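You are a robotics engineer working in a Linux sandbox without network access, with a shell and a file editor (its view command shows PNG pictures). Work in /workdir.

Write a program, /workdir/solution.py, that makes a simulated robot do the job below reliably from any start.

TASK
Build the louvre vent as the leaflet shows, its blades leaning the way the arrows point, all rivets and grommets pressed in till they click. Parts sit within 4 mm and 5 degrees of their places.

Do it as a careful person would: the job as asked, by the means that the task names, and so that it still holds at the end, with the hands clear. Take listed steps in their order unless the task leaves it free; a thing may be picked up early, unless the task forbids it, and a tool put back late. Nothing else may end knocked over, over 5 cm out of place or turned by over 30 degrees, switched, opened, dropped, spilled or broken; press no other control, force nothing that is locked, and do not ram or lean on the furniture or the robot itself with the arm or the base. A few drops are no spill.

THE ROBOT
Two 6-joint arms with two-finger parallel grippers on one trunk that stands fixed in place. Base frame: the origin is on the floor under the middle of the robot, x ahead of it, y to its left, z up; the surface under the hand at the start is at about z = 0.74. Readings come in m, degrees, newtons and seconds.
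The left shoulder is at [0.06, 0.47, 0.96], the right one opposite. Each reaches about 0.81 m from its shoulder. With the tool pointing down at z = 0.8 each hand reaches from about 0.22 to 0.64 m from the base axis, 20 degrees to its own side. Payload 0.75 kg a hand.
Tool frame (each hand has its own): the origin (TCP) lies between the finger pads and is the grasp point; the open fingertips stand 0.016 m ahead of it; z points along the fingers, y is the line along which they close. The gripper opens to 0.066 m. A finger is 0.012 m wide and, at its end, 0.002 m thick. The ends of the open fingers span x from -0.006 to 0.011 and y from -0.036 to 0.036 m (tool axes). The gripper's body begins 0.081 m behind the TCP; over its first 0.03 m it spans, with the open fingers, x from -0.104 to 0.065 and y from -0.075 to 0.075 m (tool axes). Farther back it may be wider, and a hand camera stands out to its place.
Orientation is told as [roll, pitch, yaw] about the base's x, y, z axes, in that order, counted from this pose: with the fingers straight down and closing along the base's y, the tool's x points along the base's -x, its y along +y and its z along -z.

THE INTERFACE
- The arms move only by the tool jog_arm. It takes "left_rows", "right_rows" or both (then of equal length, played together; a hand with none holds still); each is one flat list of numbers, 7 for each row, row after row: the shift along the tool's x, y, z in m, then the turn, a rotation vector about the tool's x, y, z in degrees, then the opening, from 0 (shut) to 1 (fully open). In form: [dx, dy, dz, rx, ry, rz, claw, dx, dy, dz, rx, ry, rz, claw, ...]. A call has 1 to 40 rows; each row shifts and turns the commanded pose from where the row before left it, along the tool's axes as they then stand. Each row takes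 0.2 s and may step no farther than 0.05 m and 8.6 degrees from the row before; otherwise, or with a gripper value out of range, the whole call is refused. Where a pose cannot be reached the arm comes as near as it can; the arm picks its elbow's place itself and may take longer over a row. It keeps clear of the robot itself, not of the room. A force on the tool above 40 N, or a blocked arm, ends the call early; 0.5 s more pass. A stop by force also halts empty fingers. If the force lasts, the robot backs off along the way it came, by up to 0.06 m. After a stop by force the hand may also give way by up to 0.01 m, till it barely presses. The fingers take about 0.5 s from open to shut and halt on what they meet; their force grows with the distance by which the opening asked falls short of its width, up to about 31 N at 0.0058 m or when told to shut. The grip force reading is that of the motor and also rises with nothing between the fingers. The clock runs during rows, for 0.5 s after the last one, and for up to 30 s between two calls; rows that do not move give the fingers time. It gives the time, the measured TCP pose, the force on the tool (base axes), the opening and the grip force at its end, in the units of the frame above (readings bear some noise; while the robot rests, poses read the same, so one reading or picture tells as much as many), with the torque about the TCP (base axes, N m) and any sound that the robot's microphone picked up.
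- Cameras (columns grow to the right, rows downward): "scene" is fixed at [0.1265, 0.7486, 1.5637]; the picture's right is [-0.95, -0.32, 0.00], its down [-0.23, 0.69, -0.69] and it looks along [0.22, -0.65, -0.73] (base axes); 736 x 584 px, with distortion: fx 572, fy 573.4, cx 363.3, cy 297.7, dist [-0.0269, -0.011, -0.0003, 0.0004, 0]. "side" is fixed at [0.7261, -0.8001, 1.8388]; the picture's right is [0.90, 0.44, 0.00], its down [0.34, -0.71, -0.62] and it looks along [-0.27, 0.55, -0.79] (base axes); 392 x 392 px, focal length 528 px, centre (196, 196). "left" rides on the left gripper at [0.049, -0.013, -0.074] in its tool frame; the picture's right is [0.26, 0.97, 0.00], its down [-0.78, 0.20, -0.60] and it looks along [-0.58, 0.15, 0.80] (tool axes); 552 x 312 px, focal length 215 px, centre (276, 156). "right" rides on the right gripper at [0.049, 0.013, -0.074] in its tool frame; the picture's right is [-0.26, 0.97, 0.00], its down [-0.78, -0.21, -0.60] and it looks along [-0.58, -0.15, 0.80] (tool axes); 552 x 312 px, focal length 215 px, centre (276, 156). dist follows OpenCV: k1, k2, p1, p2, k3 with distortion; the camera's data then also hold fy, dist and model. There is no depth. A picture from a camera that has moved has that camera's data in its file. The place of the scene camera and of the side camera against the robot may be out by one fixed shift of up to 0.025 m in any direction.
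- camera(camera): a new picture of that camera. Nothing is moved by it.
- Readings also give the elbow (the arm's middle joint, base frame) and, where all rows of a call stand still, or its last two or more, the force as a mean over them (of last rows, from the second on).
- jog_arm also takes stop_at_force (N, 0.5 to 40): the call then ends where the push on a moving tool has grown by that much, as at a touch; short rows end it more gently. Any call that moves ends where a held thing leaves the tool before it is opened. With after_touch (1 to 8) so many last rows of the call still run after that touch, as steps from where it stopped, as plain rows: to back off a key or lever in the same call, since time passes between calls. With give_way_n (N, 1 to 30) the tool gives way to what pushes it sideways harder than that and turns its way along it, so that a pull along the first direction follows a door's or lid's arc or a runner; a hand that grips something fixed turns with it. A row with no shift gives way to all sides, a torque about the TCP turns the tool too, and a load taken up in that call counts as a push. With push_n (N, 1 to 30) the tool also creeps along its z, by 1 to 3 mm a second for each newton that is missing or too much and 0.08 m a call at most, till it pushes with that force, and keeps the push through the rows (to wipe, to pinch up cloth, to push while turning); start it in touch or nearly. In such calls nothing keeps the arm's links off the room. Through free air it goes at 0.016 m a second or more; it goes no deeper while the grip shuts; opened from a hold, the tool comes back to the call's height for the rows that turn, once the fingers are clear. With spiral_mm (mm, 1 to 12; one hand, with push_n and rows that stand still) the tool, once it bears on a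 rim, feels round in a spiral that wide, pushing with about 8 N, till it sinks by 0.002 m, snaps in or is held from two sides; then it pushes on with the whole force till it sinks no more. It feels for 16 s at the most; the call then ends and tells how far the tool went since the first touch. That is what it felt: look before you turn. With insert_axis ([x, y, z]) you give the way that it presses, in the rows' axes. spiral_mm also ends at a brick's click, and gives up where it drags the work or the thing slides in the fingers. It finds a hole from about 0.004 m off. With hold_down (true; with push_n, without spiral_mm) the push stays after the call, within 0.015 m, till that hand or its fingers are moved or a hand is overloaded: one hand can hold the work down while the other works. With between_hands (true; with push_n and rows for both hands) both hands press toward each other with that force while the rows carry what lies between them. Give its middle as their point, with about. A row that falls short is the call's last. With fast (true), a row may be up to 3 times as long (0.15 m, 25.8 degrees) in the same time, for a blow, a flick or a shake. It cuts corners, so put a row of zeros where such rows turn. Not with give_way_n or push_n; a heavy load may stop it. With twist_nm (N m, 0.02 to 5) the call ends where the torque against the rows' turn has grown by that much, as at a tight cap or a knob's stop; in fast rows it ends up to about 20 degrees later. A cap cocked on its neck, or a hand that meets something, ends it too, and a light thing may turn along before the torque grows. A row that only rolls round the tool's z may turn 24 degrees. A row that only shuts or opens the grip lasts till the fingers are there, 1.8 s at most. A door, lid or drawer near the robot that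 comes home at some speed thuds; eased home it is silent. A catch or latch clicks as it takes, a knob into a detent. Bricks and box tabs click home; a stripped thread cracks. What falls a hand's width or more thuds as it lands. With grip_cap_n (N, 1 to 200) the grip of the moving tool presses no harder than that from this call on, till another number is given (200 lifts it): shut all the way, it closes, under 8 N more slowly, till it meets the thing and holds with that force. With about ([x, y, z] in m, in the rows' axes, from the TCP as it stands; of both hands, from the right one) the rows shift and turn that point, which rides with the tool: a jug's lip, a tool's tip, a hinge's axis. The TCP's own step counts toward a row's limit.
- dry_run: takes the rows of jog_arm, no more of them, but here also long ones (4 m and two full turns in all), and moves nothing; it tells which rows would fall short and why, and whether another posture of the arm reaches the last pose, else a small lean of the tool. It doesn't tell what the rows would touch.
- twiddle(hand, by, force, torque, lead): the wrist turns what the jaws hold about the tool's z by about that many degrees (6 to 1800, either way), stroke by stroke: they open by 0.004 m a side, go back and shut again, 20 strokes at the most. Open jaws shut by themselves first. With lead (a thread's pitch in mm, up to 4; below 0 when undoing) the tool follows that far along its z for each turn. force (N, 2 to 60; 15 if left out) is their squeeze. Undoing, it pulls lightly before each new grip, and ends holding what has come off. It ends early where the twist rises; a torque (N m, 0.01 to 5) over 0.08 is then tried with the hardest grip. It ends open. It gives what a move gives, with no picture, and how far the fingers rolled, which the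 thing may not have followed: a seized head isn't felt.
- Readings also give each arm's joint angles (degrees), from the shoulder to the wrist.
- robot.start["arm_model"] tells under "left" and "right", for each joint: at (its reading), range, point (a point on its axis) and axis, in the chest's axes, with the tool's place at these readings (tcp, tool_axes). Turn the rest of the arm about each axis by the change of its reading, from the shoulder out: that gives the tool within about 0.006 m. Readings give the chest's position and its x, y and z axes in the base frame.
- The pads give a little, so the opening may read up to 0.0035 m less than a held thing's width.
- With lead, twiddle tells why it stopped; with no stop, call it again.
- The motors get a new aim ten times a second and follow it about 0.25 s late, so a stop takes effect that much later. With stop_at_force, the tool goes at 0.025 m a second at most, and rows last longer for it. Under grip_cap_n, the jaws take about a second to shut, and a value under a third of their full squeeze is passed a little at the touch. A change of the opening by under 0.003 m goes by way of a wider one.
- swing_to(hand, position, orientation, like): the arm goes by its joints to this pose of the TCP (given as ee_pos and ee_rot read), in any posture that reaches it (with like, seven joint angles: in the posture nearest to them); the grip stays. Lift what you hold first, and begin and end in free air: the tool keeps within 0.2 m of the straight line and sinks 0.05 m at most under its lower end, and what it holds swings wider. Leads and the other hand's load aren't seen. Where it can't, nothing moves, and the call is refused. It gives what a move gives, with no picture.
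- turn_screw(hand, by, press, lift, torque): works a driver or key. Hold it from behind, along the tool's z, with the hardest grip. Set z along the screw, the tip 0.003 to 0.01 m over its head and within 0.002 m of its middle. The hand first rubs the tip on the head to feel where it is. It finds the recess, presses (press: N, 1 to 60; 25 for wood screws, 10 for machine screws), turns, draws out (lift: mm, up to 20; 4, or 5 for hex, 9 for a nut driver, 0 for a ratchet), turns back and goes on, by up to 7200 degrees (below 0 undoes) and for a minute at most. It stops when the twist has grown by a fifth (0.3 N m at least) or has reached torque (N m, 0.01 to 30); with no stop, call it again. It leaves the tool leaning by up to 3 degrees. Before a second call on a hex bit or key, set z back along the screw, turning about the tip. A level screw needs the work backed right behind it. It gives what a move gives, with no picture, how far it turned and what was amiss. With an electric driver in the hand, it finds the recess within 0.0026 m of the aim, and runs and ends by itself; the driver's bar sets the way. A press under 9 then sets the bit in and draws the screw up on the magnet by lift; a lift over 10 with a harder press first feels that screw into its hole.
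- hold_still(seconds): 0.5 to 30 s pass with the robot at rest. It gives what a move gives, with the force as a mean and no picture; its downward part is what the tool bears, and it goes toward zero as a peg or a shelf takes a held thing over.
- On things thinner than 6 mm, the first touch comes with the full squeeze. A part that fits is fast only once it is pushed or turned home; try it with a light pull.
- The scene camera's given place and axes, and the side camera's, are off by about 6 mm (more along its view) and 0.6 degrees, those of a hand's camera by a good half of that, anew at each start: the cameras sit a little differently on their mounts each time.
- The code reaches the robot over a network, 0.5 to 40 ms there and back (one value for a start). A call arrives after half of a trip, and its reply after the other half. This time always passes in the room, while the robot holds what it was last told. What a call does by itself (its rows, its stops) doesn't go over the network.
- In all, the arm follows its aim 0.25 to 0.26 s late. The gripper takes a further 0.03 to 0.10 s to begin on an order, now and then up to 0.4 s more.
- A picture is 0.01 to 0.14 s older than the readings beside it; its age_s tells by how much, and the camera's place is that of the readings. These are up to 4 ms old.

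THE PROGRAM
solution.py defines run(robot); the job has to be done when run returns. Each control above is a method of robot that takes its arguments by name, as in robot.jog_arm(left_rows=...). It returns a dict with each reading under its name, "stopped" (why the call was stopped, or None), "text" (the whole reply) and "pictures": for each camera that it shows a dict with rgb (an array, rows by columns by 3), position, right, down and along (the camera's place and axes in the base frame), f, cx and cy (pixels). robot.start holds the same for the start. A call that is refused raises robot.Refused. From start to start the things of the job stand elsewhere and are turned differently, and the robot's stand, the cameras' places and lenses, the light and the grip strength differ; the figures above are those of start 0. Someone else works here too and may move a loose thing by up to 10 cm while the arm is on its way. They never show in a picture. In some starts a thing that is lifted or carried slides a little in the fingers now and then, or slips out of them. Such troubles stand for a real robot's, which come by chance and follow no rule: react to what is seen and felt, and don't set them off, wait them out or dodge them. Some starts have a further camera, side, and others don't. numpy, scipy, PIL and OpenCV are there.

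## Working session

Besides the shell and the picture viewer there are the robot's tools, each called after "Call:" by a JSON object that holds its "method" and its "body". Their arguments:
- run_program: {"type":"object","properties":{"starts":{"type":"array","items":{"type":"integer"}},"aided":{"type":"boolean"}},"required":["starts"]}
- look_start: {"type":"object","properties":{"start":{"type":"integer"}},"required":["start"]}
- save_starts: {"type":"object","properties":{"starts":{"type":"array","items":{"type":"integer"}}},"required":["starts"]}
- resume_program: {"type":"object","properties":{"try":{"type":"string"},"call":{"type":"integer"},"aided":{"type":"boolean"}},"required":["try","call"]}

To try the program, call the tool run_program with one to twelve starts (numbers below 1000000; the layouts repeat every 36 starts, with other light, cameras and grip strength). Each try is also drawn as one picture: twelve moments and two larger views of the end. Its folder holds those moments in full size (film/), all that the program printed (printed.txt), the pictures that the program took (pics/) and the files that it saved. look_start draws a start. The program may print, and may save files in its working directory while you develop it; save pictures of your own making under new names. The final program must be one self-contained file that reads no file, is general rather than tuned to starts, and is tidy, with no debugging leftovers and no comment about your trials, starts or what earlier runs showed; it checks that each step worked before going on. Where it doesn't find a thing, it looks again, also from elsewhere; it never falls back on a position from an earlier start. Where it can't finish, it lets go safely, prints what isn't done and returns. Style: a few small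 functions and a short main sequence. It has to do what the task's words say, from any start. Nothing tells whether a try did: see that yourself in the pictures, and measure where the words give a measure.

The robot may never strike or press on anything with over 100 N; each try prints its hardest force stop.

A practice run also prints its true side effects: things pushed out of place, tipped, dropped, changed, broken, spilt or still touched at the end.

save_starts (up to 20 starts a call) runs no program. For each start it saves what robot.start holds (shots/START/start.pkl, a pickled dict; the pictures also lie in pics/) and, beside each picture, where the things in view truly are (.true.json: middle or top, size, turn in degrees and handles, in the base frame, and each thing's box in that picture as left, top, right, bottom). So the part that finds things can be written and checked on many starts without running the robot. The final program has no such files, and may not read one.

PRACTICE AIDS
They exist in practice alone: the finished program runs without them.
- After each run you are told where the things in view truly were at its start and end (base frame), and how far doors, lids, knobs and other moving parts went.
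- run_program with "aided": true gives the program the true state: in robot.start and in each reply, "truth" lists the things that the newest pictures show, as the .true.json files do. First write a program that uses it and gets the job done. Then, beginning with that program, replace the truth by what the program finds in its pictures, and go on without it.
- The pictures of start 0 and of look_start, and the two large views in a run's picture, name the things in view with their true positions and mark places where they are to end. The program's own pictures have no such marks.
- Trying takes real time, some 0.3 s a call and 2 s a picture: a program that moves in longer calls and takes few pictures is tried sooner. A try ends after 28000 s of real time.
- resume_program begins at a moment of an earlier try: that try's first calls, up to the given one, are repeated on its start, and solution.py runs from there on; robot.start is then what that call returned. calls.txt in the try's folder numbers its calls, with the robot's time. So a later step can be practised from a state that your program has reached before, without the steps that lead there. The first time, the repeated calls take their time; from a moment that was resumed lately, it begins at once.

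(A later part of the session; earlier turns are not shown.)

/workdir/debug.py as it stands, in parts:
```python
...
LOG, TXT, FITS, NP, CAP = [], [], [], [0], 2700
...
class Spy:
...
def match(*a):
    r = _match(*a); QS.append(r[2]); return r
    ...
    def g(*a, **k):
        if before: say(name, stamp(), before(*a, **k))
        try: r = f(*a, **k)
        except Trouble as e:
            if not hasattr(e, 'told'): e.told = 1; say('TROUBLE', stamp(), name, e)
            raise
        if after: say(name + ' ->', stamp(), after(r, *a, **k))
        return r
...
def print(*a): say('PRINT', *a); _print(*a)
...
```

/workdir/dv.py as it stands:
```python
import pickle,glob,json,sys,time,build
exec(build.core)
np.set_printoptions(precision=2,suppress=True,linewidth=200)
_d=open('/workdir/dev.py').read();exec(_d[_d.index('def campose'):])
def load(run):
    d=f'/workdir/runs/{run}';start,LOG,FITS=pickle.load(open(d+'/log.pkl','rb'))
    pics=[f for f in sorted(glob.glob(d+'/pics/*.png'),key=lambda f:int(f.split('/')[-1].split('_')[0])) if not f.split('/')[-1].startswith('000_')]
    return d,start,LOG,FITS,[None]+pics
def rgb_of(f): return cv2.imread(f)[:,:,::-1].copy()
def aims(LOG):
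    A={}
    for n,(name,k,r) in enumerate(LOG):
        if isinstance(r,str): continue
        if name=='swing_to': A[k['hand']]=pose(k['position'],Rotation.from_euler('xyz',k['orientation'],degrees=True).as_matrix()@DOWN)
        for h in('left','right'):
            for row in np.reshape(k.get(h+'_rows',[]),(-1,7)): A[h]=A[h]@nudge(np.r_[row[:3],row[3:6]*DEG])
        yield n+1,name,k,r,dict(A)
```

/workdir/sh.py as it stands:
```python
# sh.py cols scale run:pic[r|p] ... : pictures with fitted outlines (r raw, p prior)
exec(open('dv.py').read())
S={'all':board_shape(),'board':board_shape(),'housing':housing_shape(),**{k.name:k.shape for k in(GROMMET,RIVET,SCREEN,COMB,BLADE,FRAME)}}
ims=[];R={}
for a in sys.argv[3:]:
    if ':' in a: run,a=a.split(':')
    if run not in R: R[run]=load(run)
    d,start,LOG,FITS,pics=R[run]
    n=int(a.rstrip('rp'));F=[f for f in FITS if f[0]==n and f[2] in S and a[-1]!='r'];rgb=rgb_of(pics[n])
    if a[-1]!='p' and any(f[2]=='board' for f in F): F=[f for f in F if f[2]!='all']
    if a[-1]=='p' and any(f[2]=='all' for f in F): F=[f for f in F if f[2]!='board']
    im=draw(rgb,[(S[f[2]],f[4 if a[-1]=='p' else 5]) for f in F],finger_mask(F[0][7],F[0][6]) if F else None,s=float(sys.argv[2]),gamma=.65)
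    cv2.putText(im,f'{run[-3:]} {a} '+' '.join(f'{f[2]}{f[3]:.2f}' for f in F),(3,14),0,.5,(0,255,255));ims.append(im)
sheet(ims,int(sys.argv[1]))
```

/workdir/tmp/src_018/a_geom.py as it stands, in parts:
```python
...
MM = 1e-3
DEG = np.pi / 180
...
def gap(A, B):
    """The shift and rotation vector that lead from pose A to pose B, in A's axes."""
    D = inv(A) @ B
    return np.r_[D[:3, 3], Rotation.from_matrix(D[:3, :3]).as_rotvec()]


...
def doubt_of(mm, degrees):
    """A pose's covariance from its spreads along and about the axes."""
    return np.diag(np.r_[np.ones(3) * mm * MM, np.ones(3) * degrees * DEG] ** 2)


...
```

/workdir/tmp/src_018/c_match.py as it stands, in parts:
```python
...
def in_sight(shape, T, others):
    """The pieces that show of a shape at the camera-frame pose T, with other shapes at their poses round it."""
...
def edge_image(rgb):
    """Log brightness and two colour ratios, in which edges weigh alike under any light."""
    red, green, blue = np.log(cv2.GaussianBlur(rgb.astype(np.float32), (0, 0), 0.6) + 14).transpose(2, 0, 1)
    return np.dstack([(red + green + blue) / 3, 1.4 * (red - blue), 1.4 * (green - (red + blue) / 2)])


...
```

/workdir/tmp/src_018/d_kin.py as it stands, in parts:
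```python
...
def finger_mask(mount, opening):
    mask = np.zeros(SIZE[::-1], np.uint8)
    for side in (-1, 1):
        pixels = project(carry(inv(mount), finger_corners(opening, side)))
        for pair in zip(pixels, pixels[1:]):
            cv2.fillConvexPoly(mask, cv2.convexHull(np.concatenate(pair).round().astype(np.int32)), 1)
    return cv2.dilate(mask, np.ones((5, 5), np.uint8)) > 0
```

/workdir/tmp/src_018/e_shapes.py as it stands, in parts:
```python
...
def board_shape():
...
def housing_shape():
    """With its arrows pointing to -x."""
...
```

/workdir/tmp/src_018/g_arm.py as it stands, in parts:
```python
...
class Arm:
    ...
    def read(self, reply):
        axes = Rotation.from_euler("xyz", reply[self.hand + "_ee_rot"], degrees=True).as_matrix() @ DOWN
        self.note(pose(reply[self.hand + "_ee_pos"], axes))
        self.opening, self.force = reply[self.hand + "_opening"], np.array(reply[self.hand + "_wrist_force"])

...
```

```bash
cd /workdir; sed -n '/^next_move.*1281 t1784/,$p' runs/018_start142/log.txt | cut -c1-120 | grep -e " all " -e " frame " -e next_move -e "call" | grep -v cramped | sed 's/  */ /g' | tail -130
```

```text
 lined [call 1373 t1901] [-0.6 0.9 -0.3 0.2 -0. 0.4] aside [-0.4 0.4] waist 41
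 pic 502 r all q0.68 [-0.8 0.3 0.1 0.1 0.1 -0. ]
 pic 502 r frame q0.69 [-0. 0.2 0.1 -0.1 -0. 0. ]
 pic 503 r all q0.69 [-0.3 -0.2 0.9 0. 0. -0. ]
 pic 503 r frame q0.69 [-0. 0.1 0.2 -0. -0. 0. ]
 lined [call 1381 t1908] [ 0.7 -0.6 0.1 0.1 -0.4 0.1] aside [ 0.1 -0.8] waist 41
 pic 504 r all q0.69 [-0.4 0.1 -0.2 0.1 0.1 -0.1]
 pic 504 r frame q0.69 [-0.1 0.1 0. -0. 0. 0. ]
 pic 505 r all q0.70 [-0.2 0. 0.8 0. -0. -0. ]
 pic 505 r frame q0.71 [-0.1 0. 0.1 0. -0. 0.1]
 lined [call 1394 t1922] [ 1.4 0.4 0.4 0. -0.4 0.1] aside [0.6 0.8] waist 41
 pic 506 r all q0.70 [-0.6 0.2 0.4 0. 0.1 -0.1]
 pic 506 r frame q0.70 [-0.1 0. 0.1 -0. 0. 0.1]
TROUBLE [call 1398 t1925] put the rivet has slid between the fingers
recover [call 1398 t1925] 
put_back [call 1398 t1925] 
 pic 507 r all q0.73 [-1.4 -1.7 -0.9 -0.1 -0.4 -0.3]
 pic 508 r all q0.72 [ 0.3 0.1 -0.4 0. -0.1 0. ]
 lined [call 1407 t1939] [ 0.3 -0.2 -0.6 0.3 -0.2 0. ] aside [0. 0.] waist 66
 pic 509 r all q0.69 [-0.4 -0.5 -0.7 0. -0.1 -0.1]
lower_blindly [call 1413 t1947] 
 pic 510 r all q0.73 [-0.7 -0.6 -0.6 -0.2 -0.2 -0.2]
 pic 511 r all q0.73 [ 0.2 0.6 -0.7 0.1 -0.1 0. ]
 pic 512 r all q0.72 [ 0.9 2.3 1.3 0.5 -0. -0.1]
 pic 512 r frame q0.74 [ 0. 0. 0.2 -0. 0.1 0.1]
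seek [call 1433 t1978] rivet
 pic 513 l all q0.69 [-0.5 2.8 -0.7 0.3 -0.1 -0.3]
 pic 513 l frame q0.59 [ 0.1 -0.1 0.3 -0. -0. -0. ]
identify [call 1436 t1990] [-148.7 245.6 8.7]
 pic 514 l all q0.66 [-2.3 -1.6 2.8 -0.5 -0. -0.3]
 pic 514 l frame q0.68 [ 0.1 0.1 0. -0. 0. 0. ]
 pic 515 l all q0.64 [-0.5 -0.5 3.1 -0.1 -0.8 -0. ]
 pic 515 l frame q0.72 [ 0.3 0.1 0. -0. 0.1 -0. ]
identify -> [call 1440 t2001] True
seek -> [call 1440 t2001] [[-150.0, 246.0, 15.0, 1.0, 0]]
next_move -> [call 1440 t2001] rivet right cost 2.6 lean 30>27 from [-150.4 246.2 14.6] to [-93.7 -61.7 12. ] final 
 pic 516 r all q0.74 [-0.5 -1.5 -0.8 -0.1 -0.4 0.1]
 pic 517 r all q0.71 [-0. -0.4 -0.2 0. -0.1 -0. ]
take_hold -> [call 1451 t2026] True rivet opening 13.4 err [ 1. 0.4 0.5 -0.2 -0.2 -0.1] q [67.4 51.2 67.5 -6. 29. 1
 pic 518 r all q0.71 [-1.8 1.5 1.2 0.4 0.1 0.3]
 pic 518 r frame q0.71 [-0.1 -0.1 0.2 -0. -0.1 0.1]
 pic 519 r all q0.71 [-0.2 0.2 -0.1 0.1 0. 0. ]
 pic 519 r frame q0.71 [-0.1 -0. 0.1 0. -0. 0.1]
 lined [call 1462 t2042] [ 2.1 -0.4 1. 0.2 -0.6 -0.3] aside [0. 0.] waist 41
 ! call 1465 t2045.9 None heard: snap
 pic 520 r all q0.71 [-1. 0.7 0.8 0.2 0. 0.2]
 pic 520 r frame q0.73 [-0.2 -0.1 0.1 0. -0. 0.1]
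sits -> [call 1470 t2051] True rivet [ 0.3 -0.3 -0.3 -0. 0. 0. ]
next_move -> [call 1470 t2051] rivet right cost 4.7 lean 40>39 from [-150.6 300.3 13.7] to [93.7 61.7 12. ] final Tru
 pic 521 r all q0.75 [ 0.8 -2.1 -1. -0.1 -0.5 -0.1]
 pic 522 r all q0.72 [-0.2 -0.7 -0.1 -0. -0.2 -0.1]
take_hold -> [call 1478 t2065] True rivet opening 13.6 err [ 0.9 -0.5 -0.1 -0.1 -0.2 -0.2] q [ 66.5 57.7 58.4 12.2 2
 pic 523 r all q0.72 [ 1.5 0.2 0.5 -0.3 -0.2 0.1]
 pic 523 r frame q0.71 [-0.1 -0. 0. 0.1 -0. -0.1]
 pic 524 r all q0.71 [ 0.3 0.1 -0.2 -0.1 -0. 0. ]
 pic 524 r frame q0.71 [ 0.1 -0. -0.1 0.1 -0. -0. ]
 lined [call 1486 t2078] [-0.3 -0.4 -0.7 0.1 -0.2 0.2] aside [0. 0.] waist 38
 pic 525 r all q0.73 [ 0.3 0. -0. -0.1 0. -0. ]
 pic 525 r frame q0.72 [ 0. -0. -0. 0.1 0. -0.1]
 pic 526 r all q0.72 [ 0. 0.3 0.3 -0.1 -0. 0. ]
 pic 526 r frame q0.69 [-0.1 -0.1 0. 0. -0. -0. ]
 lined [call 1495 t2087] [-0.7 0.9 0.3 0. -0.2 0.3] aside [-0.4 0.4] waist 38
 pic 527 r all q0.72 [ 0.7 0. -0.1 -0.1 -0. 0. ]
 pic 527 r frame q0.70 [ 0. -0. -0.1 0.1 -0. -0. ]
 pic 528 r all q0.72 [-0.1 0.1 -0. -0.1 0. 0. ]
 pic 528 r frame q0.71 [-0. -0. -0. 0. -0. -0.]
 lined [call 1502 t2094] [ 0.8 -0.6 0.7 0.1 -0.2 0.1] aside [ 0.1 -0.8] waist 38
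 pic 529 r all q0.72 [ 0.8 -0.1 0.1 -0.1 -0. 0. ]
 pic 529 r frame q0.72 [ 0.1 -0. -0.1 0. -0. -0. ]
 pic 530 r all q0.72 [-0.1 -0.1 0. -0.1 0. 0. ]
 pic 530 r frame q0.71 [-0.1 -0.1 0. 0. -0. -0. ]
 lined [call 1512 t2103] [ 0.2 0.7 -1.2 0.1 -0. 0.5] aside [0.6 0.8] waist 38
 pic 531 r all q0.73 [ 0.3 0.4 -0.1 -0.1 -0. 0. ]
 pic 531 r frame q0.71 [ 0.1 0. -0.1 0.1 -0. -0. ]
 pic 532 r all q0.73 [ 0.3 0. 0.3 -0.1 0. 0.1]
 pic 532 r frame q0.72 [ 0. -0. 0. 0. -0. 0.]
 lined [call 1523 t2114] [-0.6 0.3 -0.5 0.1 -0.1 -0.1] aside [-1.2 -0.2] waist 38
 pic 533 r all q0.72 [ 0.4 0. -0.3 -0.1 -0. 0. ]
 pic 533 r frame q0.70 [ 0.1 0. -0.1 0.1 -0. 0. ]
 pic 534 r all q0.72 [-0.2 0.1 0.3 -0.1 0. 0. ]
 pic 534 r frame q0.71 [-0.1 -0.1 0.1 0. -0. 0. ]
 lined [call 1532 t2122] [ 0.2 -1. -0.2 -0.1 0.2 -0. ] aside [ 1.1 -0.7] waist 38
 pic 535 r all q0.73 [ 0.6 -0. -0.2 -0.1 -0. 0.1]
 pic 535 r frame q0.72 [ 0.1 0.1 -0.1 0. -0. 0. ]
 pic 536 r all q0.72 [-0. 0.1 0.5 -0.1 0. 0. ]
 pic 536 r frame q0.71 [-0.1 -0. 0.1 0. -0. -0. ]
 lined [call 1541 t2130] [-0.6 2.1 0.2 0.1 0.1 0.1] aside [-0.4 1.4] waist 38
 pic 537 r all q0.72 [ 0.1 0. -0.4 -0. -0. 0. ]
 pic 537 r frame q0.71 [ 0. -0. -0.1 0. -0. -0. ]
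 pic 538 r all q0.71 [ 0. 0.1 0.2 -0. 0. 0. ]
 pic 538 r frame q0.70 [-0. -0. 0. 0. -0. -0.]
 lined [call 1550 t2139] [-0.9 -1.6 -0.6 -0.2 -0. 0.2] aside [-0.7 -1.4] waist 38
 ! call 1553 t2141.7 None heard: snap
 pic 539 r all q0.72 [ 0.3 -0. -0. -0.1 -0. 0.1]
 pic 539 r frame q0.70 [-0. -0.1 -0. 0. 0. -0.1]
sits -> [call 1558 t2147] True rivet [-0.2 -0.1 -0.9 -0.1 -0. 0. ]
next_move -> [call 1558 t2147] rivet left cost 1.8 lean 20>19 from [-150.6 355. 14. ] to [-93.7 61.7 12. ] final T
 pic 540 l all q0.68 [-0.2 0.4 0.3 -0.2 0.3 -0.3]
 pic 540 l frame q0.55 [ 0. -0.1 0.3 0. 0. 0. ]
 pic 541 l all q0.67 [-0.4 0. -0.6 -0. 0.1 -0.1]
 pic 541 l frame q0.57 [ 0. -0. 0.1 0. 0. 0. ]
take_hold -> [call 1569 t2171] True rivet opening 13.9 err [ 0.1 -0.1 0.3 0. 0. -0.2] q [ 30.9 17.9 129.2 45.9 2
 pic 542 l all q0.68 [-2.2 0.1 0.8 -0.1 -0.1 -0.2]
 pic 542 l frame q0.73 [-0.1 0. 0.2 -0.1 -0. 0. ]
 pic 543 l all q0.65 [-0.2 -0. 0.5 0. -0.1 -0.1]
 pic 543 l frame q0.74 [-0.1 0. 0.1 -0. -0. 0. ]
 lined [call 1576 t2184] [-0.1 -0.5 0. -0.1 -0.1 -0.1] aside [0. 0.] waist -60
 ! call 1579 t2186.5 None heard: snap
 pic 544 l all q0.66 [-0.5 0.3 0.6 -0.1 -0.1 -0.1]
 pic 544 l frame q0.73 [-0.2 0.1 0.2 -0.1 -0. 0. ]
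sits -> [call 1584 t2192] True rivet [-1.1 0. 0.1 0. -0.2 0. ]
next_leg -> [call 1586 t2195] right rail [-181.3 -54.7 21. ] leg [31.2 -0.5 0. ] left [52.2 0.2 -0.5 0. 0.1 0.1
 pic 545 r all q0.61/0.61 [-0.3 0. 2. 0.4 -0.3 0.2]
 pic 545 r frame q0.70 [ 0.1 0.1 -0. -0. 0. -0. ]
 pic 546 r all q0.56/0.62 [-0.2 0.2 1.1 0.2 -0.3 0.2]
 pic 546 r frame q0.65 [-0.1 0. -0. -0. -0. 0. ]
take_hold -> [call 1595 t2217] True board opening 13.9 err [-0.5 -1.1 1.2 0.1 -0.3 -0.3] q [ 52. 23.5 118.5 0.2 3
pull -> [call 1601 t2223] [31.2 -0.5 0. ] F [-0.8 0.9 1.9]
 pic 547 r all q0.72 [-5.1 1.3 1.5 0.2 0.2 0.1]
 pic 547 r frame q0.74 [-0.1 -0. 0.2 -0. 0. 0. ]
next_leg -> [call 1605 t2230] right rail [-181.3 54.7 21. ] leg [22.5 -1.1 0. ] left [22.5 -4.9 -0.5 0. 0.1 -1.7
 pic 548 r all q0.59/0.63 [-0.6 1.6 1.5 0.3 -0.6 0.1]
 pic 548 r frame q0.71 [-0. 0.1 0. -0. 0. -0. ]
 pic 549 r all q0.57/0.62 [ 0.1 -0.3 0.9 0.2 -0.4 0. ]
 pic 549 r frame q0.68 [-0. 0. -0. -0. -0. 0.]
take_hold -> [call 1614 t2244] True board opening 14.0 err [-0.4 -0.7 1.2 -0.1 -0. -0. ] q [57.5 37.5 91.3 0.5 47.9 5
pull -> [call 1619 t2248] [22.5 -1.1 0. ] F [-0.4 -0.7 5.9]
 pic 550 r all q0.70 [-2.8 4.6 1.2 0.1 0.2 1.1]
 pic 550 r frame q0.73 [-0.1 0.1 0.2 -0. 0. 0.1]
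slide_board -> [call 1623 t2255] [-5.1 2.5 -0.4 0. 0.1 -1.3] board [ 524. -136.5 755. ] 0.6
```

```bash
cd /workdir; export OMP_NUM_THREADS=1; python3 sh.py 2 1.6 018_start142:78p 513p 540p 550p; ls tmp/a.png
```

```text
tmp/a.png
```

View /workdir/tmp/a.png

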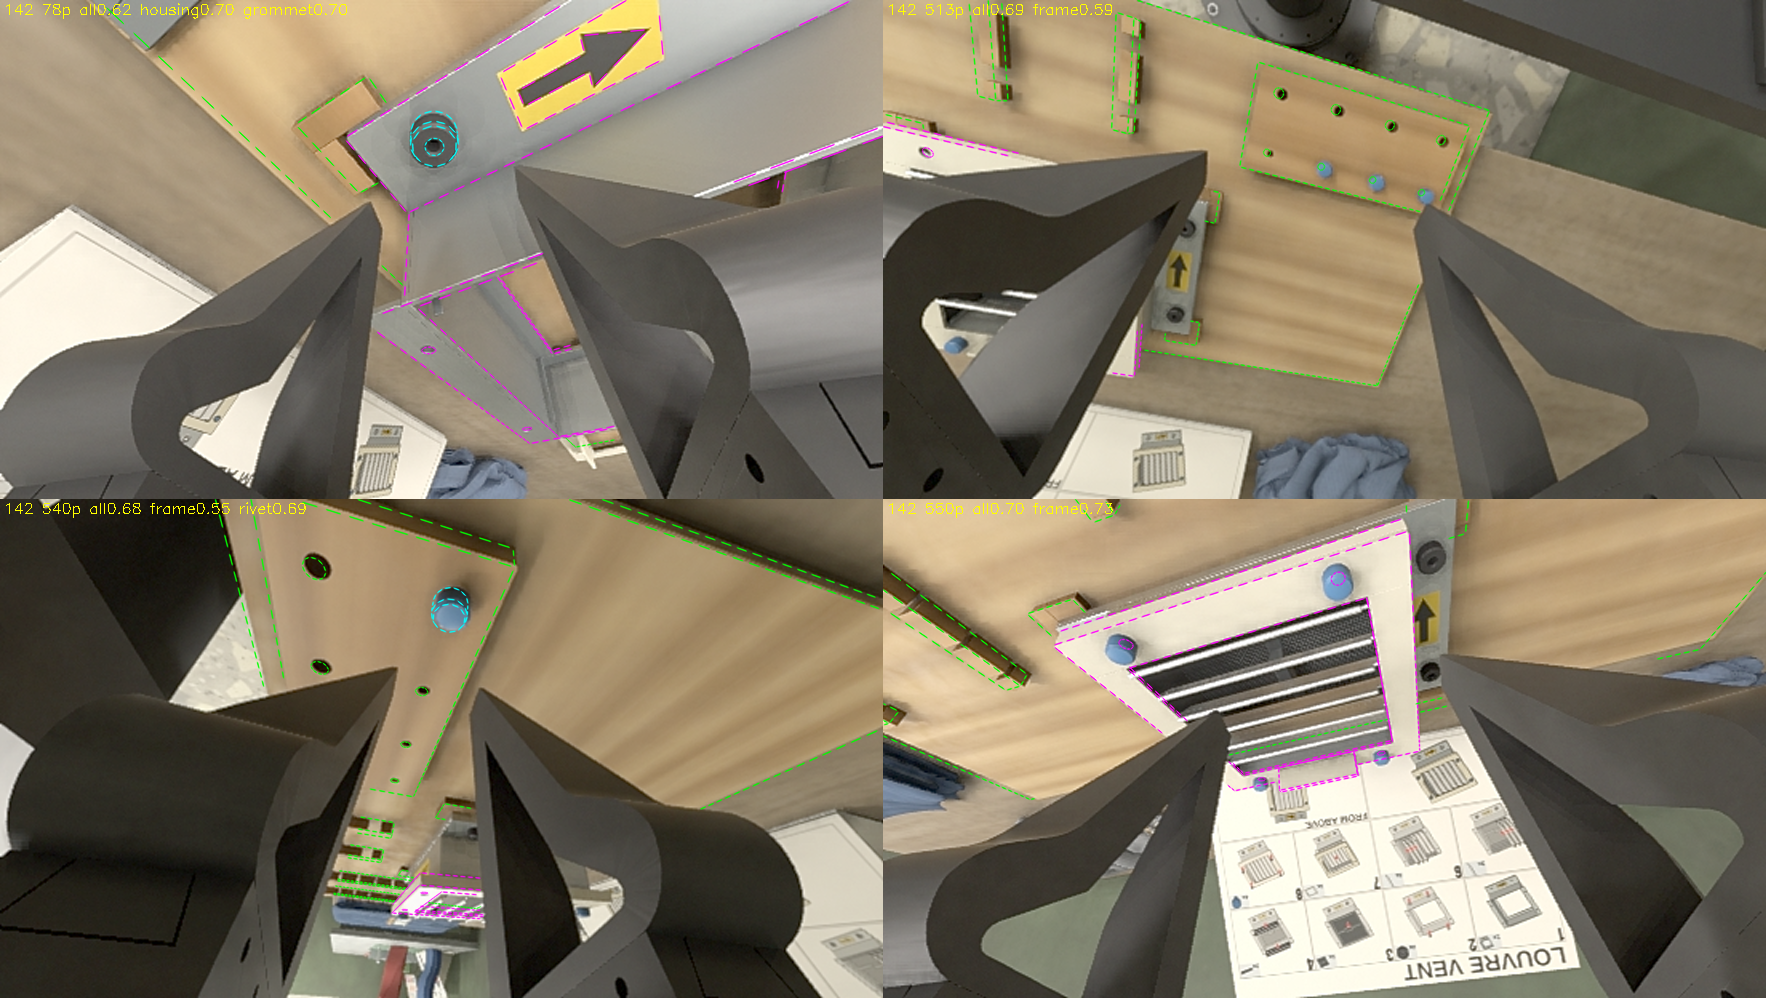

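```bash
cd /workdir; cat dv.py; cat src/c_match.py
```

```text
import pickle,glob,json,sys,time,build
exec(build.core)
np.set_printoptions(precision=2,suppress=True,linewidth=200)
_d=open('/workdir/dev.py').read();exec(_d[_d.index('def campose'):])
def load(run):
    d=f'/workdir/runs/{run}';start,LOG,FITS=pickle.load(open(d+'/log.pkl','rb'))
    pics=[f for f in sorted(glob.glob(d+'/pics/*.png'),key=lambda f:int(f.split('/')[-1].split('_')[0])) if not f.split('/')[-1].startswith('000_')]
    return d,start,LOG,FITS,[None]+pics
def rgb_of(f): return cv2.imread(f)[:,:,::-1].copy()
def aims(LOG):
    A={}
    for n,(name,k,r) in enumerate(LOG):
        if isinstance(r,str): continue
        if name=='swing_to': A[k['hand']]=pose(k['position'],Rotation.from_euler('xyz',k['orientation'],degrees=True).as_matrix()@DOWN)
        for h in('left','right'):
            for row in np.reshape(k.get(h+'_rows',[]),(-1,7)): A[h]=A[h]@nudge(np.r_[row[:3],row[3:6]*DEG])
        yield n+1,name,k,r,dict(A)


# ---------------------------------------------------------------- matching outlines to pictures

FOCAL, CENTRE, SIZE = 215.3, np.array([275.5, 155.5]), (552, 312)


def project(points):
    return FOCAL * points[..., :2] / np.maximum(points[..., 2:], 1e-3) + CENTRE


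class Shape:
    """A rigid thing: the short straight pieces of its edges, and boxes that hide what is behind them.

    Blur makes a small thing look a little larger or smaller, so its size tells its distance only within size_doubt."""

    def __init__(self, size_doubt=0.0):
        self.edges, self.boxes, self.size_doubt = np.zeros((0, 2, 3)), np.zeros((0, 2, 3)), size_doubt

    def path(self, points, closed=False, piece=8):
        points = np.array(points, float)
        for a, b in zip(points, np.roll(points, -1, 0) if closed else points[1:]):
            cuts = np.linspace(a, b, int(np.linalg.norm(b - a) / piece) + 2) * MM
            self.edges = np.r_[self.edges, np.stack([cuts[:-1], cuts[1:]], 1)]
        return self

    def rect(self, xs, ys, z):
        return self.path([(xs[i], ys[j], z) for i, j in ((0, 0), (0, 1), (1, 1), (1, 0))], closed=True)

    def ring(self, x, y, z, radius):
        angles = np.arange(10) * np.pi / 5
        return self.path([(x + 1.04 * radius * np.cos(a), y + 1.04 * radius * np.sin(a), z) for a in angles], closed=True)

    def solid(self, xs, ys, zs):
        self.boxes = np.r_[self.boxes, [np.sort([xs, ys, zs]).T * MM]]
        return self

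    def block(self, xs, ys, zs):
        for x, y in itertools.product(xs, ys):
            self.path([(x, y, zs[0]), (x, y, zs[1])])
        return self.rect(xs, ys, zs[0]).rect(xs, ys, zs[1]).solid(xs, ys, zs)

    def outline(self, eye):
        """The pieces that the shape itself does not hide from this place."""
        return self.edges[~self.hides(eye, self.edges.mean(1))]

    def surface(self):
        """Points along the edges of the shape's boxes."""
        shares = [share for share in itertools.product(np.linspace(0, 1, 5), repeat=3) if np.isin(share, (0, 1)).sum() > 1]
        return np.concatenate([low + np.array(shares) * (high - low) for low, high in self.boxes])

    def distance(self, points):
        """How far the nearest of these points lies from the shape's boxes."""
        outside = np.maximum(self.boxes[:, 0] - points[:, None], points[:, None] - self.boxes[:, 1])
        return (np.linalg.norm(np.maximum(outside, 0), axis=2) + np.minimum(outside.max(2), 0)).min()

    def hides(self, eye, points):
        """Which points lie behind this shape, as seen from the eye."""
        rays = (points - eye + 1e-12)[:, None]
        a, b = (self.boxes[:, 0] + 1e-4 - eye) / rays, (self.boxes[:, 1] - 1e-4 - eye) / rays
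        enter, leave = np.minimum(a, b).max(2), np.maximum(a, b).min(2)
        return ((enter < leave) & (leave > 0) & (enter < 0.992)).any(1)


def in_sight(shape, T, others):
    """The pieces that show of a shape at the camera-frame pose T, with other shapes at their poses round it."""
    edges = shape.outline(inv(T)[:3, 3])
    edges = edges[(np.abs(project(carry(T, edges.mean(1))) - CENTRE) < CENTRE + 50).all(1)]
    for other, place in others:
        edges = edges[~other.hides(inv(place)[:3, 3], carry(inv(place) @ T, edges.mean(1)))]
    return edges


class Probes:
    """Edge evidence in a picture, sampled across each piece of an outline."""

    def __init__(self, image, blocked, edges, T, reach):
        ends = carry(T, edges)
        middle = ends.mean(1)
        pixel, along = project(middle), np.diff(project(ends), axis=1)[:, 0]
        length = np.linalg.norm(along, axis=1)
        keep = np.flatnonzero((ends[..., 2].min(1) > 0.015) & (length > 1.5) & (pixel > 1).all(1) & (pixel < np.subtract(SIZE, 2)).all(1))
        keep = keep[~blocked[tuple(pixel[keep].round().astype(int).T[::-1])]]
        self.reach, self.count = reach, len(keep)
        if not self.count:
            return
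        self.pixel, middle, along, length = pixel[keep], middle[keep], along[keep], length[keep]
        self.normal = along[:, ::-1] * [1, -1] / length[:, None]
        self.weight = np.minimum(1, length / 10)
        slope = FOCAL / middle[:, 2:] * np.c_[self.normal, -(self.normal * middle[:, :2]).sum(1) / middle[:, 2]] @ T[:3, :3]
        self.jacobian = np.c_[slope, np.cross(edges[keep].mean(1), slope)]
        self.evidence = self.sample(image, blocked, along)

    def sample(self, image, blocked, along):
        """Log odds of an edge at each half pixel across each piece."""
        across = np.arange(-2 * self.reach - 1, 2 * self.reach + 2) / 2
        grid = (self.pixel[:, None, None] + np.linspace(-0.4, 0.4, 5)[:, None, None] * along[:, None, None]
                + across[:, None] * self.normal[:, None, None]).astype(np.float32).reshape(-1, len(across), 2)
        strips = cv2.remap(image, grid, None, cv2.INTER_CUBIC, borderMode=cv2.BORDER_REPLICATE).reshape(self.count, 5, -1, 3).mean(1)
        unseen = cv2.remap(blocked.view(np.uint8), grid[2::5], None, cv2.INTER_NEAREST, borderValue=1)[:, 1:-1] > 0
        strength = np.linalg.norm(strips[:, 2:] - strips[:, :-2], axis=2)
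        nearby = cv2.dilate(strength, np.ones((1, 5)))
        odds = np.minimum(strength / 0.03, 6) ** 1.5 * (strength / (nearby + 1e-6)) ** 4
        return np.where(unseen, 0, np.log((0.3 + odds) / (0.6 + cv2.blur(odds, (41, 1), borderType=cv2.BORDER_REFLECT))))

    def score(self, twists, table):
        spot = np.clip(2 * (twists @ self.jacobian.T + self.reach) + 0.5, 0, 4 * self.reach).astype(int)
        return table[np.arange(self.count), spot] @ self.weight

    def search(self, doubt, random):
        """The twist, within its doubt, that lays most pieces on edges: a swarm that narrows step by step."""
        root, stiffness = np.linalg.cholesky(doubt), np.linalg.inv(doubt)
        sight = (self.jacobian.T * self.weight) @ self.jacobian / self.weight.sum()
        swarm, blur = random.standard_normal((5000, 6)) @ root.T, self.reach / 5
        while True:
            width = 2 * int(blur) + 1
            table = cv2.GaussianBlur(cv2.dilate(self.evidence, np.ones((1, width))), (0, 0), blur + 0.3, sigmaY=1e-3)
            merit = 0.3 * self.score(swarm, table) - (0.5 if blur < 0.5 else 0.1) * (swarm @ stiffness * swarm).sum(1)
            best = swarm[np.argsort(-merit)[:200]]
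            if blur < 0.5:
                return best[0]
            step = np.linalg.cholesky(np.linalg.inv(4 * stiffness + 3 * sight / blur ** 2))
            swarm, blur = np.r_[best, np.repeat(best, 6, 0) + random.standard_normal((1200, 6)) @ step.T], blur * 0.72

    def nearest_edges(self):
        """For each piece, the offset of the edge next to it and how far to trust it."""
        across = np.arange(-2 * self.reach, 2 * self.reach + 1) / 2
        belief = np.exp(self.evidence - 0.5 * (across / 1.0) ** 2) * (self.evidence > 0)
        peak = across[belief.argmax(1)]
        belief = belief * (np.abs(across - peak[:, None]) < 1.1)
        total = belief.sum(1)
        return belief @ across / (total + 1e-9), self.weight * total / (total + 2)


def match(image, blocked, edges, prior, doubt):
    """Fits an outline's camera-frame pose. Gives the pose, its doubt and the share of edges that were found."""
    T, left, random = prior, doubt + doubt_of(0.01, 0.01), np.random.default_rng(0)
    doubt = left
    for round_ in range(5):
        probes = Probes(image, blocked, edges, T, 4)
        if probes.count < 8:
            return prior, doubt, 0.0
        if round_ < 2:
            spread = np.sqrt(np.percentile((probes.jacobian @ left * probes.jacobian).sum(1), 70))
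            probes = Probes(image, blocked, edges, T, int(np.clip(3 * spread + 2, 4, 45)))
            T, left = T @ nudge(probes.search(left, random)), left / 9 + doubt_of(0.2, 0.05)
            continue
        offset, trust = probes.nearest_edges()
        weighted, stiffness = probes.jacobian.T * trust, np.linalg.inv(doubt)
        left = np.linalg.inv(stiffness + weighted @ probes.jacobian)
        T = T @ nudge(left @ (weighted @ offset + stiffness @ gap(T, prior)))
    return T, left, trust.sum() / (probes.weight.sum() + 1.5 + len(edges) / 150)


def edge_image(rgb):
    """Log brightness and two colour ratios, in which edges weigh alike under any light."""
    red, green, blue = np.log(cv2.GaussianBlur(rgb.astype(np.float32), (0, 0), 0.6) + 14).transpose(2, 0, 1)
    return np.dstack([(red + green + blue) / 3, 1.4 * (red - blue), 1.4 * (green - (red + blue) / 2)])


def sweep(image, blocked, shape, poses):
    """Scores many camera-frame poses by how well the shape's edges run along those of the picture."""
    slope = cv2.Sobel(image, -1, 1, 0) + 1j * cv2.Sobel(image, -1, 0, 1)
    field = np.where(blocked, 0, (slope ** 2).sum(2) / ((np.abs(slope) ** 2).sum(2) + 0.3 ** 2))
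    field = np.pad(cv2.GaussianBlur(field.real, (0, 0), 2) + 1j * cv2.GaussianBlur(field.imag, (0, 0), 2), 1)
    edges, scores = shape.edges[::len(shape.edges) // 150 + 1].astype(np.float32), []
    for batch in np.array_split(poses.astype(np.float32), len(poses) // 2000 + 1):
        ends = project((edges.reshape(-1, 3) @ batch[:, :3, :3].transpose(0, 2, 1) + batch[:, None, :3, 3]).reshape(len(batch), -1, 2, 3))
        column, row = np.clip(ends.mean(2) + 1.5, 0, np.add(SIZE, 1)).astype(int).transpose(2, 0, 1)
        along = (ends[:, :, 1] - ends[:, :, 0]) @ [1, -1j] + 1e-9
        scores.append(-(field[row, column] * (along / np.abs(along)) ** 2).real.mean(1))
    return np.concatenate(scores)
```

```bash
cd /workdir; cat > t37.py <<'E'
# t37.py run step: housing relative to board, fitted separately in each picture
exec(open('dv.py').read())
run=sys.argv[1]; d,start,LOG,FITS,pics=load(run)
B,H=board_shape(),housing_shape()
lo,hi,st=map(int,sys.argv[2:5])
last=-99
for f in FITS:
    if f[2]!='all' or f[3]<0.5 or not lo<=f[0]<=hi or f[0]-last<st: continue
    n=f[0]; img=edge_image(rgb_of(pics[n])); blk=finger_mask(f[7],f[6]); T=f[5]
    eb=in_sight(B,T,[(H,T)]); eh=in_sight(H,T,[(B,T)])
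    Tb,db,qb=match(img,blk,eb,T,doubt_of(3,1)); Th,dh,qh=match(img,blk,eh,T,doubt_of(4,2))
    sd=np.sqrt(np.diag(db+dh))/np.repeat([MM,DEG],3)
    if qb>.55 and qh>.5 and sd[3:5].max()<0.5:
        last=n; g=gap(Tb,Th); print(n,f[1][0],f'{f[3]:.2f} {qb:.2f} {qh:.2f}',np.r_[g[:3]*1e3,g[3:]/DEG].round(1))
E
export OMP_NUM_THREADS=1; python3 t37.py 018_start142 1 200 5
```

```text
4 l 0.69 0.65 0.73 [-0.4 -0.9  0.6 -1.4 -1.5  0.7]
11 l 0.67 0.66 0.59 [ 0.5  1.4  0.7 -0.1 -0.2 -0.1]
18 r 0.73 0.70 0.73 [ 1.2 -0.4 -1.8 -0.1 -0.3 -0.1]
35 l 0.69 0.64 0.65 [ 2.4 -2.7  0.5  0.1 -0.8  0.3]
40 r 0.72 0.61 0.72 [ 0.7 -0.2  0.3  0.2 -0.1 -0.1]
46 r 0.71 0.68 0.75 [-2.1 -0.6  1.4 -0.1  2.1  0.1]
52 r 0.68 0.60 0.75 [ 0.2  3.1 -2.2 -0.6  0.7 -0.7]
58 r 0.61 0.65 0.75 [-4.   0.1  2.5  0.8  2.5  0.5]
69 l 0.60 0.59 0.70 [-4.2  2.1  0.5  2.4  1.8  0.1]
81 r 0.60 0.60 0.68 [-4.4  0.3  4.1  0.2  2.8  0.3]
86 r 0.59 0.61 0.68 [-3.7  0.1  3.4 -0.2  2.9  0.2]
93 l 0.64 0.64 0.65 [-2.3 -3.5  4.  -0.6  2.8  0.3]
125 r 0.61 0.61 0.63 [-4.5  2.1  8.   1.3  2.3  1.7]
131 l 0.71 0.58 0.60 [-3.8 -8.5  0.3  0.6  2.6  0.4]
137 l 0.71 0.60 0.58 [-2.8 -4.7  3.3  0.6  2.4  0.7]
144 l 0.59 0.62 0.61 [-3.7 -1.1  4.9 -0.7  2.6  0.6]
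150 l 0.60 0.62 0.66 [-4.6  0.2  2.6  0.9  3.3  0.1]
156 l 0.61 0.61 0.65 [-4.3  0.6  2.7  0.9  3.1  0.2]
161 l 0.65 0.59 0.65 [-3.4 -0.5  2.4  0.7  3.3  0.3]
167 l 0.66 0.58 0.64 [-3.2 -0.8  2.9  0.4  3.2  0.3]
173 l 0.66 0.58 0.64 [-3.1 -0.4  2.5  0.7  3.2  0.4]
179 l 0.66 0.58 0.66 [-3.1 -0.3  2.8  0.6  3.1  0.4]
185 l 0.67 0.61 0.66 [-3.4 -0.1  2.4  0.8  3.1  0.2]
190 l 0.65 0.58 0.65 [-3.  -0.3  2.5  0.8  2.8  0.7]
196 l 0.65 0.58 0.66 [-2.9 -0.1  2.9  0.5  3.   0.6]
```

```bash
cd /workdir; cat src/d_kin.py; export OMP_NUM_THREADS=1; python3 t37.py 018_start142 39 60 1; python3 - <<'E'
exec(open('dv.py').read())
d,start,LOG,FITS,pics=load('018_start142')
for n,(name,k,r) in enumerate(LOG):
    if 145<=n+1<=200 and name!='camera' and not isinstance(r,str):
        print(n+1,name,r['t'],np.array(r['right_ee_pos'])*1e3,r['right_ee_rot'],r['right_wrist_force'],r['right_opening'])
E
```

```text
# ---------------------------------------------------------------- the arm's geometry

SHOULDERS = {"left": np.array([0.06, 0.47, 0.96]), "right": np.array([0.06, -0.47, 0.96])}
UPPER, FORE, HAND, BEND = 0.30585, 0.3, 0.2, 11.227 * DEG
DOWN = np.diag([-1.0, 1.0, -1.0])
LOWEST, HIGHEST = np.array([[-100, -70, 22, -110, 14, -170], [100, 66, 160, 110, 120, 170]]) * DEG
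FRICTION, FRICTION_PER_SAG = np.array([0.14, 0.54, 0.39, 0.1, 0.22, 0.2]) * DEG, np.array([0, 0.44, 0, 0, 0, 0])
STIFFNESS = np.array([145, 350, 330, 70, 300, 40])
SAG_PER_LEVER = np.array([0, 2.95, 1.25, 6.5, 2, 0]) * DEG
MOUNTS = {"left": nudge(np.r_[np.array([48.63, -12.87, -73.52]) * MM, np.array([-31.18, -23.98, 72.41]) * DEG]),
          "right": nudge(np.r_[np.array([48.58, 12.83, -74.2]) * MM, np.array([-25.67, -33.38, 100.76]) * DEG])}
FULL_OPENING, FINGERTIP = 66.2 * MM, np.array([3.7, 0, 15]) * MM
BODY_POINTS = MM * np.array([point for spans in (((-20, 0, 20), np.linspace(-75, 75, 13), (-65, -85)),
                                                 ((35, 50, 65), np.linspace(-25, 25, 5), (-64, -85)),
                                                 (range(-104, -30, 14), np.linspace(-25, 25, 5), (-85, -125)),
                                                 ((-50, 50), (-45, 0, 45), (-170, -200, -235))) for point in itertools.product(*spans)])


def chain(hand, q):
    """The tool's pose at the joint angles q, and how it moves (in its own axes) with each joint."""
    side = 1 if hand == "right" else -1
    T, joints = pose(SHOULDERS[hand]), []
    for axis, angle, length in zip((side * Z, Y, Y, side * Z, Y, side * Z), q + [0, BEND, -BEND, 0, 0, 0], (0, UPPER, FORE, 0, HAND, 0)):
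        joints.append((T[:3, 3], T[:3, :3] @ axis))
        T = T @ pose(axes=turn(axis * angle)) @ shift(z=length)
    places, axes = np.array(joints).transpose(1, 0, 2)
    return T, np.c_[np.cross(axes, T[:3, 3] - places) @ T[:3, :3], axes @ T[:3, :3]].T


def joints_for(hand, T):
    """The elbow-up joint angles for a tool pose; the arm is straight if the pose is too far."""
    side = 1 if hand == "right" else -1
    wrist = carry(T, -HAND * Z) - SHOULDERS[hand]
    elbow = np.arccos(np.clip((wrist @ wrist - UPPER ** 2 - FORE ** 2) / (2 * UPPER * FORE), -1, 1))
    waist = np.arctan2(wrist[1], wrist[0])
    shoulder = np.arctan2(np.hypot(*wrist[:2]), wrist[2]) - np.arctan2(FORE * np.sin(elbow), UPPER + FORE * np.cos(elbow))
    W = (turn(waist * Z) @ turn((shoulder + elbow) * Y)).T @ T[:3, :3]
    roll, pitch, twist = np.arctan2(W[1, 2], W[0, 2]), np.arccos(np.clip(W[2, 2], -1, 1)), np.arctan2(W[2, 1], -W[2, 0])
    return np.array([side * waist, shoulder - BEND, elbow + BEND, side * roll, pitch, side * twist])


def hand_pose(place, yaw=0, lean=0, toward=0):
    """Fingers down and turned by yaw, then leaning by so many degrees so that they point to the heading toward."""
    across = np.array([np.sin(toward * DEG), -np.cos(toward * DEG), 0])
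    return pose(place, turn(across * lean * DEG) @ turn(Z * yaw * DEG) @ DOWN)


def sag(hand, q):
    """How far the arm's weight draws each joint from its command."""
    T, jacobian = chain(hand, q)
    return -SAG_PER_LEVER * (jacobian.T @ np.r_[T[2, :3], np.cross([-0.01, 0, -0.11], T[2, :3])])


def finger_corners(opening, side):
    """One finger's cross sections, from the tip to its root."""
    sections = ((15, -1.2, 8.6, 0, 2), (0, -6.5, 11.5, 1.5, 10), (-20, -14, 16, 3.6, 20.5),
                (-42, -21.7, 20.5, 5.8, 32), (-52, -24, 30, 7, 38), (-62, -25, 30, 7, 38))
    return np.array([[(x * MM, side * (opening / 2 + y * MM), z * MM) for x in section[:2] for y in section[2:]] for z, *section in sections])


def hand_points(opening):
    """Points on the fingers, the gripper's body, its cameras and the wrist."""
    fingers = np.array([finger_corners(opening, side) for side in (-1, 1)])
    between = [fingers[:, :-1] + np.diff(fingers, axis=1) * share for share in np.arange(4) / 4]
    return np.r_[np.reshape(between, (-1, 3)), BODY_POINTS]


def finger_outline(opening):
    """The edges of both fingers, as the hand's camera sees them when they are open."""
    outline = Shape()
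    for side in (-1, 1):
        for line in (((-17.4, 4.5, -30), (-1.2, 0, 15), (8.6, 0, 15)), ((8.6, 1.9, 15), (15.8, 16.9, -20)),
                     ((-7.7, 4.5, -30), (2, 2.1, -2.1), (8, 4.5, -30))):
            outline.path([(x, side * (opening / MM / 2 + y), z) for x, y, z in line], piece=4)
    return outline.edges


def finger_mask(mount, opening):
    mask = np.zeros(SIZE[::-1], np.uint8)
    for side in (-1, 1):
        pixels = project(carry(inv(mount), finger_corners(opening, side)))
        for pair in zip(pixels, pixels[1:]):
            cv2.fillConvexPoly(mask, cv2.convexHull(np.concatenate(pair).round().astype(np.int32)), 1)
    return cv2.dilate(mask, np.ones((5, 5), np.uint8)) > 0
40 r 0.72 0.61 0.72 [ 0.7 -0.2  0.3  0.2 -0.1 -0.1]
41 r 0.73 0.63 0.66 [ 1.6 -0.1 -3.5  0.1  0.9  0. ]
42 r 0.71 0.60 0.66 [ 1.8 -0.1 -1.3  0.1  0.3 -0.1]
43 r 0.72 0.64 0.72 [ 2.1 -1.5 -2.9 -0.3  0.  -0.2]
46 r 0.71 0.68 0.75 [-2.1 -0.6  1.4 -0.1  2.1  0.1]
52 r 0.68 0.60 0.75 [ 0.2  3.1 -2.2 -0.6  0.7 -0.7]
58 r 0.61 0.65 0.75 [-4.   0.1  2.5  0.8  2.5  0.5]
59 r 0.59 0.58 0.74 [-3.2  0.3  2.9  0.4  2.7  0.6]
60 r 0.61 0.66 0.77 [-3.2  0.   3.2  0.4  2.7  0.6]
146 jog_arm 337.1 [ 651.9 -132.4  811.1] [19.0, -48.8, -12.9] [-2.1, -0.8, 0.2] 0.0263
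148 jog_arm 338.9 [ 674.3 -126.5  806.8] [22.5, -50.5, -15.5] [-0.6, -1.0, 12.1] 0.0263
149 jog_arm 340.6 [ 673.1 -127.1  806. ] [22.2, -50.2, -15.6] [-4.8, -4.1, 15.1] 0.0263
150 jog_arm 342.4 [ 673.2 -127.1  806.7] [22.0, -50.2, -15.6] [-2.6, -2.3, 16.2] 0.0263
151 jog_arm 344.2 [ 672.9 -126.4  808.1] [22.0, -50.3, -15.3] [-5.3, -4.5, 14.7] 0.0263
152 jog_arm 345.9 [ 672.6 -126.9  807.7] [22.2, -50.1, -15.8] [-3.2, -4.1, 17.2] 0.0263
153 jog_arm 347.6 [ 673.3 -126.6  808.1] [22.3, -50.4, -15.7] [1.2, 0.0, 15.2] 0.0263
155 jog_arm 349.4 [ 672.9 -127.   807.6] [22.3, -50.2, -16.0] [0.9, -1.7, 16.2] 0.0263
156 jog_arm 351.2 [ 673.3 -127.1  807.8] [22.7, -50.4, -16.4] [4.1, 1.6, 15.6] 0.0263
157 jog_arm 352.9 [ 672.4 -127.   807.3] [22.4, -50.0, -16.2] [-3.4, -5.0, 19.5] 0.0263
158 jog_arm 354.6 [ 672.3 -126.6  807.6] [22.1, -50.2, -15.8] [-1.2, -3.4, 18.4] 0.0263
159 jog_arm 356.3 [ 672.3 -126.5  807.6] [22.7, -50.1, -16.2] [-1.9, -3.0, 17.8] 0.0263
160 jog_arm 358.1 [ 672.6 -126.3  808. ] [21.8, -50.4, -15.4] [-1.2, -2.8, 17.3] 0.0263
161 jog_arm 361.0 [ 688.3 -127.1  796.5] [24.2, -50.4, -18.2] [7.7, 0.5, 16.6] 0.0263
162 jog_arm 362.9 [ 687.3 -127.3  796.3] [24.0, -50.3, -18.1] [4.4, -3.3, 19.8] 0.0263
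163 jog_arm 364.8 [ 687.9 -126.6  796.5] [24.2, -50.6, -17.9] [7.2, 0.2, 17.5] 0.0263
164 jog_arm 366.8 [ 687.2 -126.8  796.5] [23.7, -50.4, -17.6] [5.7, -3.4, 20.2] 0.0263
165 jog_arm 368.3 [ 683.9 -122.7  804.7] [22.6, -50.4, -16.2] [-6.1, -4.5, 2.4] 0.0263
166 jog_arm 369.4 [ 684.8 -121.8  805.8] [23.0, -50.8, -16.2] [0.4, 0.6, 1.4] 0.0309
167 jog_arm 371.1 [ 678.8 -119.1  820.3] [21.1, -50.3, -13.9] [-0.1, -0.6, -0.2] 0.0309
168 jog_arm 376.3 [ 431.  -106.7  952.9] [2.0, 6.9, 2.0] [0.1, -0.4, -0.4] 0.0661
170 jog_arm 379.9 [ 557.6 -175.6  983. ] [0.9, -14.2, 29.6] [6.9, 4.2, 2.7] 0.0661
172 jog_arm 384.3 [ 658.4 -177.5  846.1] [-2.1, -31.5, 59.8] [0.8, 0.7, 0.8] 0.0661
174 jog_arm 390.3 [ 634.9 -126.5  825.1] [1.6, -37.1, -0.9] [-6.2, -5.8, -0.3] 0.0661
176 jog_arm 402.2 [ 654.9 -136.5  811.9] [19.1, -49.1, -8.2] [-0.7, -0.3, -0.5] 0.0259
178 jog_arm 404.0 [ 677.5 -132.9  806. ] [21.8, -50.4, -11.2] [-3.0, -5.0, 13.8] 0.0259
179 jog_arm 405.8 [ 677.5 -132.6  806.4] [22.6, -50.7, -11.8] [2.1, -0.3, 12.1] 0.0259
180 jog_arm 407.5 [ 676.7 -132.4  806.4] [22.1, -50.7, -11.3] [2.3, -2.0, 12.5] 0.0259
181 jog_arm 409.2 [ 675.9 -132.2  806.3] [21.8, -50.6, -11.1] [-0.2, -3.0, 14.0] 0.0259
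182 jog_arm 411.1 [ 675.5 -132.3  806.6] [22.0, -50.8, -11.4] [2.5, -1.7, 14.9] 0.0259
183 jog_arm 412.8 [ 674.9 -131.6  806.4] [21.7, -50.5, -10.9] [-3.6, -8.3, 17.2] 0.0259
185 jog_arm 414.6 [ 675.2 -131.3  806.6] [21.4, -50.7, -10.5] [-3.1, -7.0, 16.8] 0.0259
186 jog_arm 416.5 [ 674.1 -131.2  806.3] [21.7, -50.6, -10.8] [1.2, -2.8, 16.4] 0.0259
187 jog_arm 418.3 [ 675.  -131.3  806.7] [21.3, -50.7, -10.6] [0.0, -3.9, 15.1] 0.0259
188 jog_arm 420.0 [ 673.8 -131.   806. ] [22.0, -50.4, -11.0] [-1.9, -5.8, 18.6] 0.0259
189 jog_arm 421.7 [ 674.  -131.2  806.4] [21.4, -50.7, -10.6] [0.5, -5.1, 18.3] 0.0259
190 jog_arm 423.5 [ 674.4 -130.6  806.7] [21.9, -50.7, -10.9] [-0.2, -3.5, 16.4] 0.0259
191 jog_arm 426.2 [ 689.7 -131.9  795.6] [24.1, -50.6, -13.6] [6.5, -2.7, 18.7] 0.0259
192 jog_arm 428.3 [ 686.5 -132.5  788.4] [21.7, -50.8, -11.0] [3.5, -3.5, 13.3] 0.0259
193 jog_arm 430.0 [ 686.2 -132.4  787.2] [21.7, -50.4, -11.0] [1.4, -5.1, 13.9] 0.0259
194 jog_arm 431.8 [ 686.1 -132.8  786.9] [22.1, -50.5, -11.7] [3.4, -3.5, 15.0] 0.0259
195 jog_arm 433.5 [ 685.9 -132.5  786.5] [21.9, -50.2, -11.4] [4.1, -4.2, 13.2] 0.0259
196 jog_arm 434.8 [ 686.4 -132.1  787.5] [21.4, -50.8, -10.9] [2.3, -3.8, 13.9] 0.0
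197 jog_arm 436.3 [ 686.5 -131.9  787.8] [21.2, -51.0, -10.7] [5.4, -1.3, 12.7] 0.0063
198 jog_arm 438.3 [ 679.7 -129.1  802.5] [19.4, -50.1, -9.0] [-2.6, -1.8, -1.3] 0.0063
199 jog_arm 443.9 [ 436.1 -106.4  953.6] [2.3, 7.1, 2.0] [5.7, 5.9, 1.7] 0.066
```

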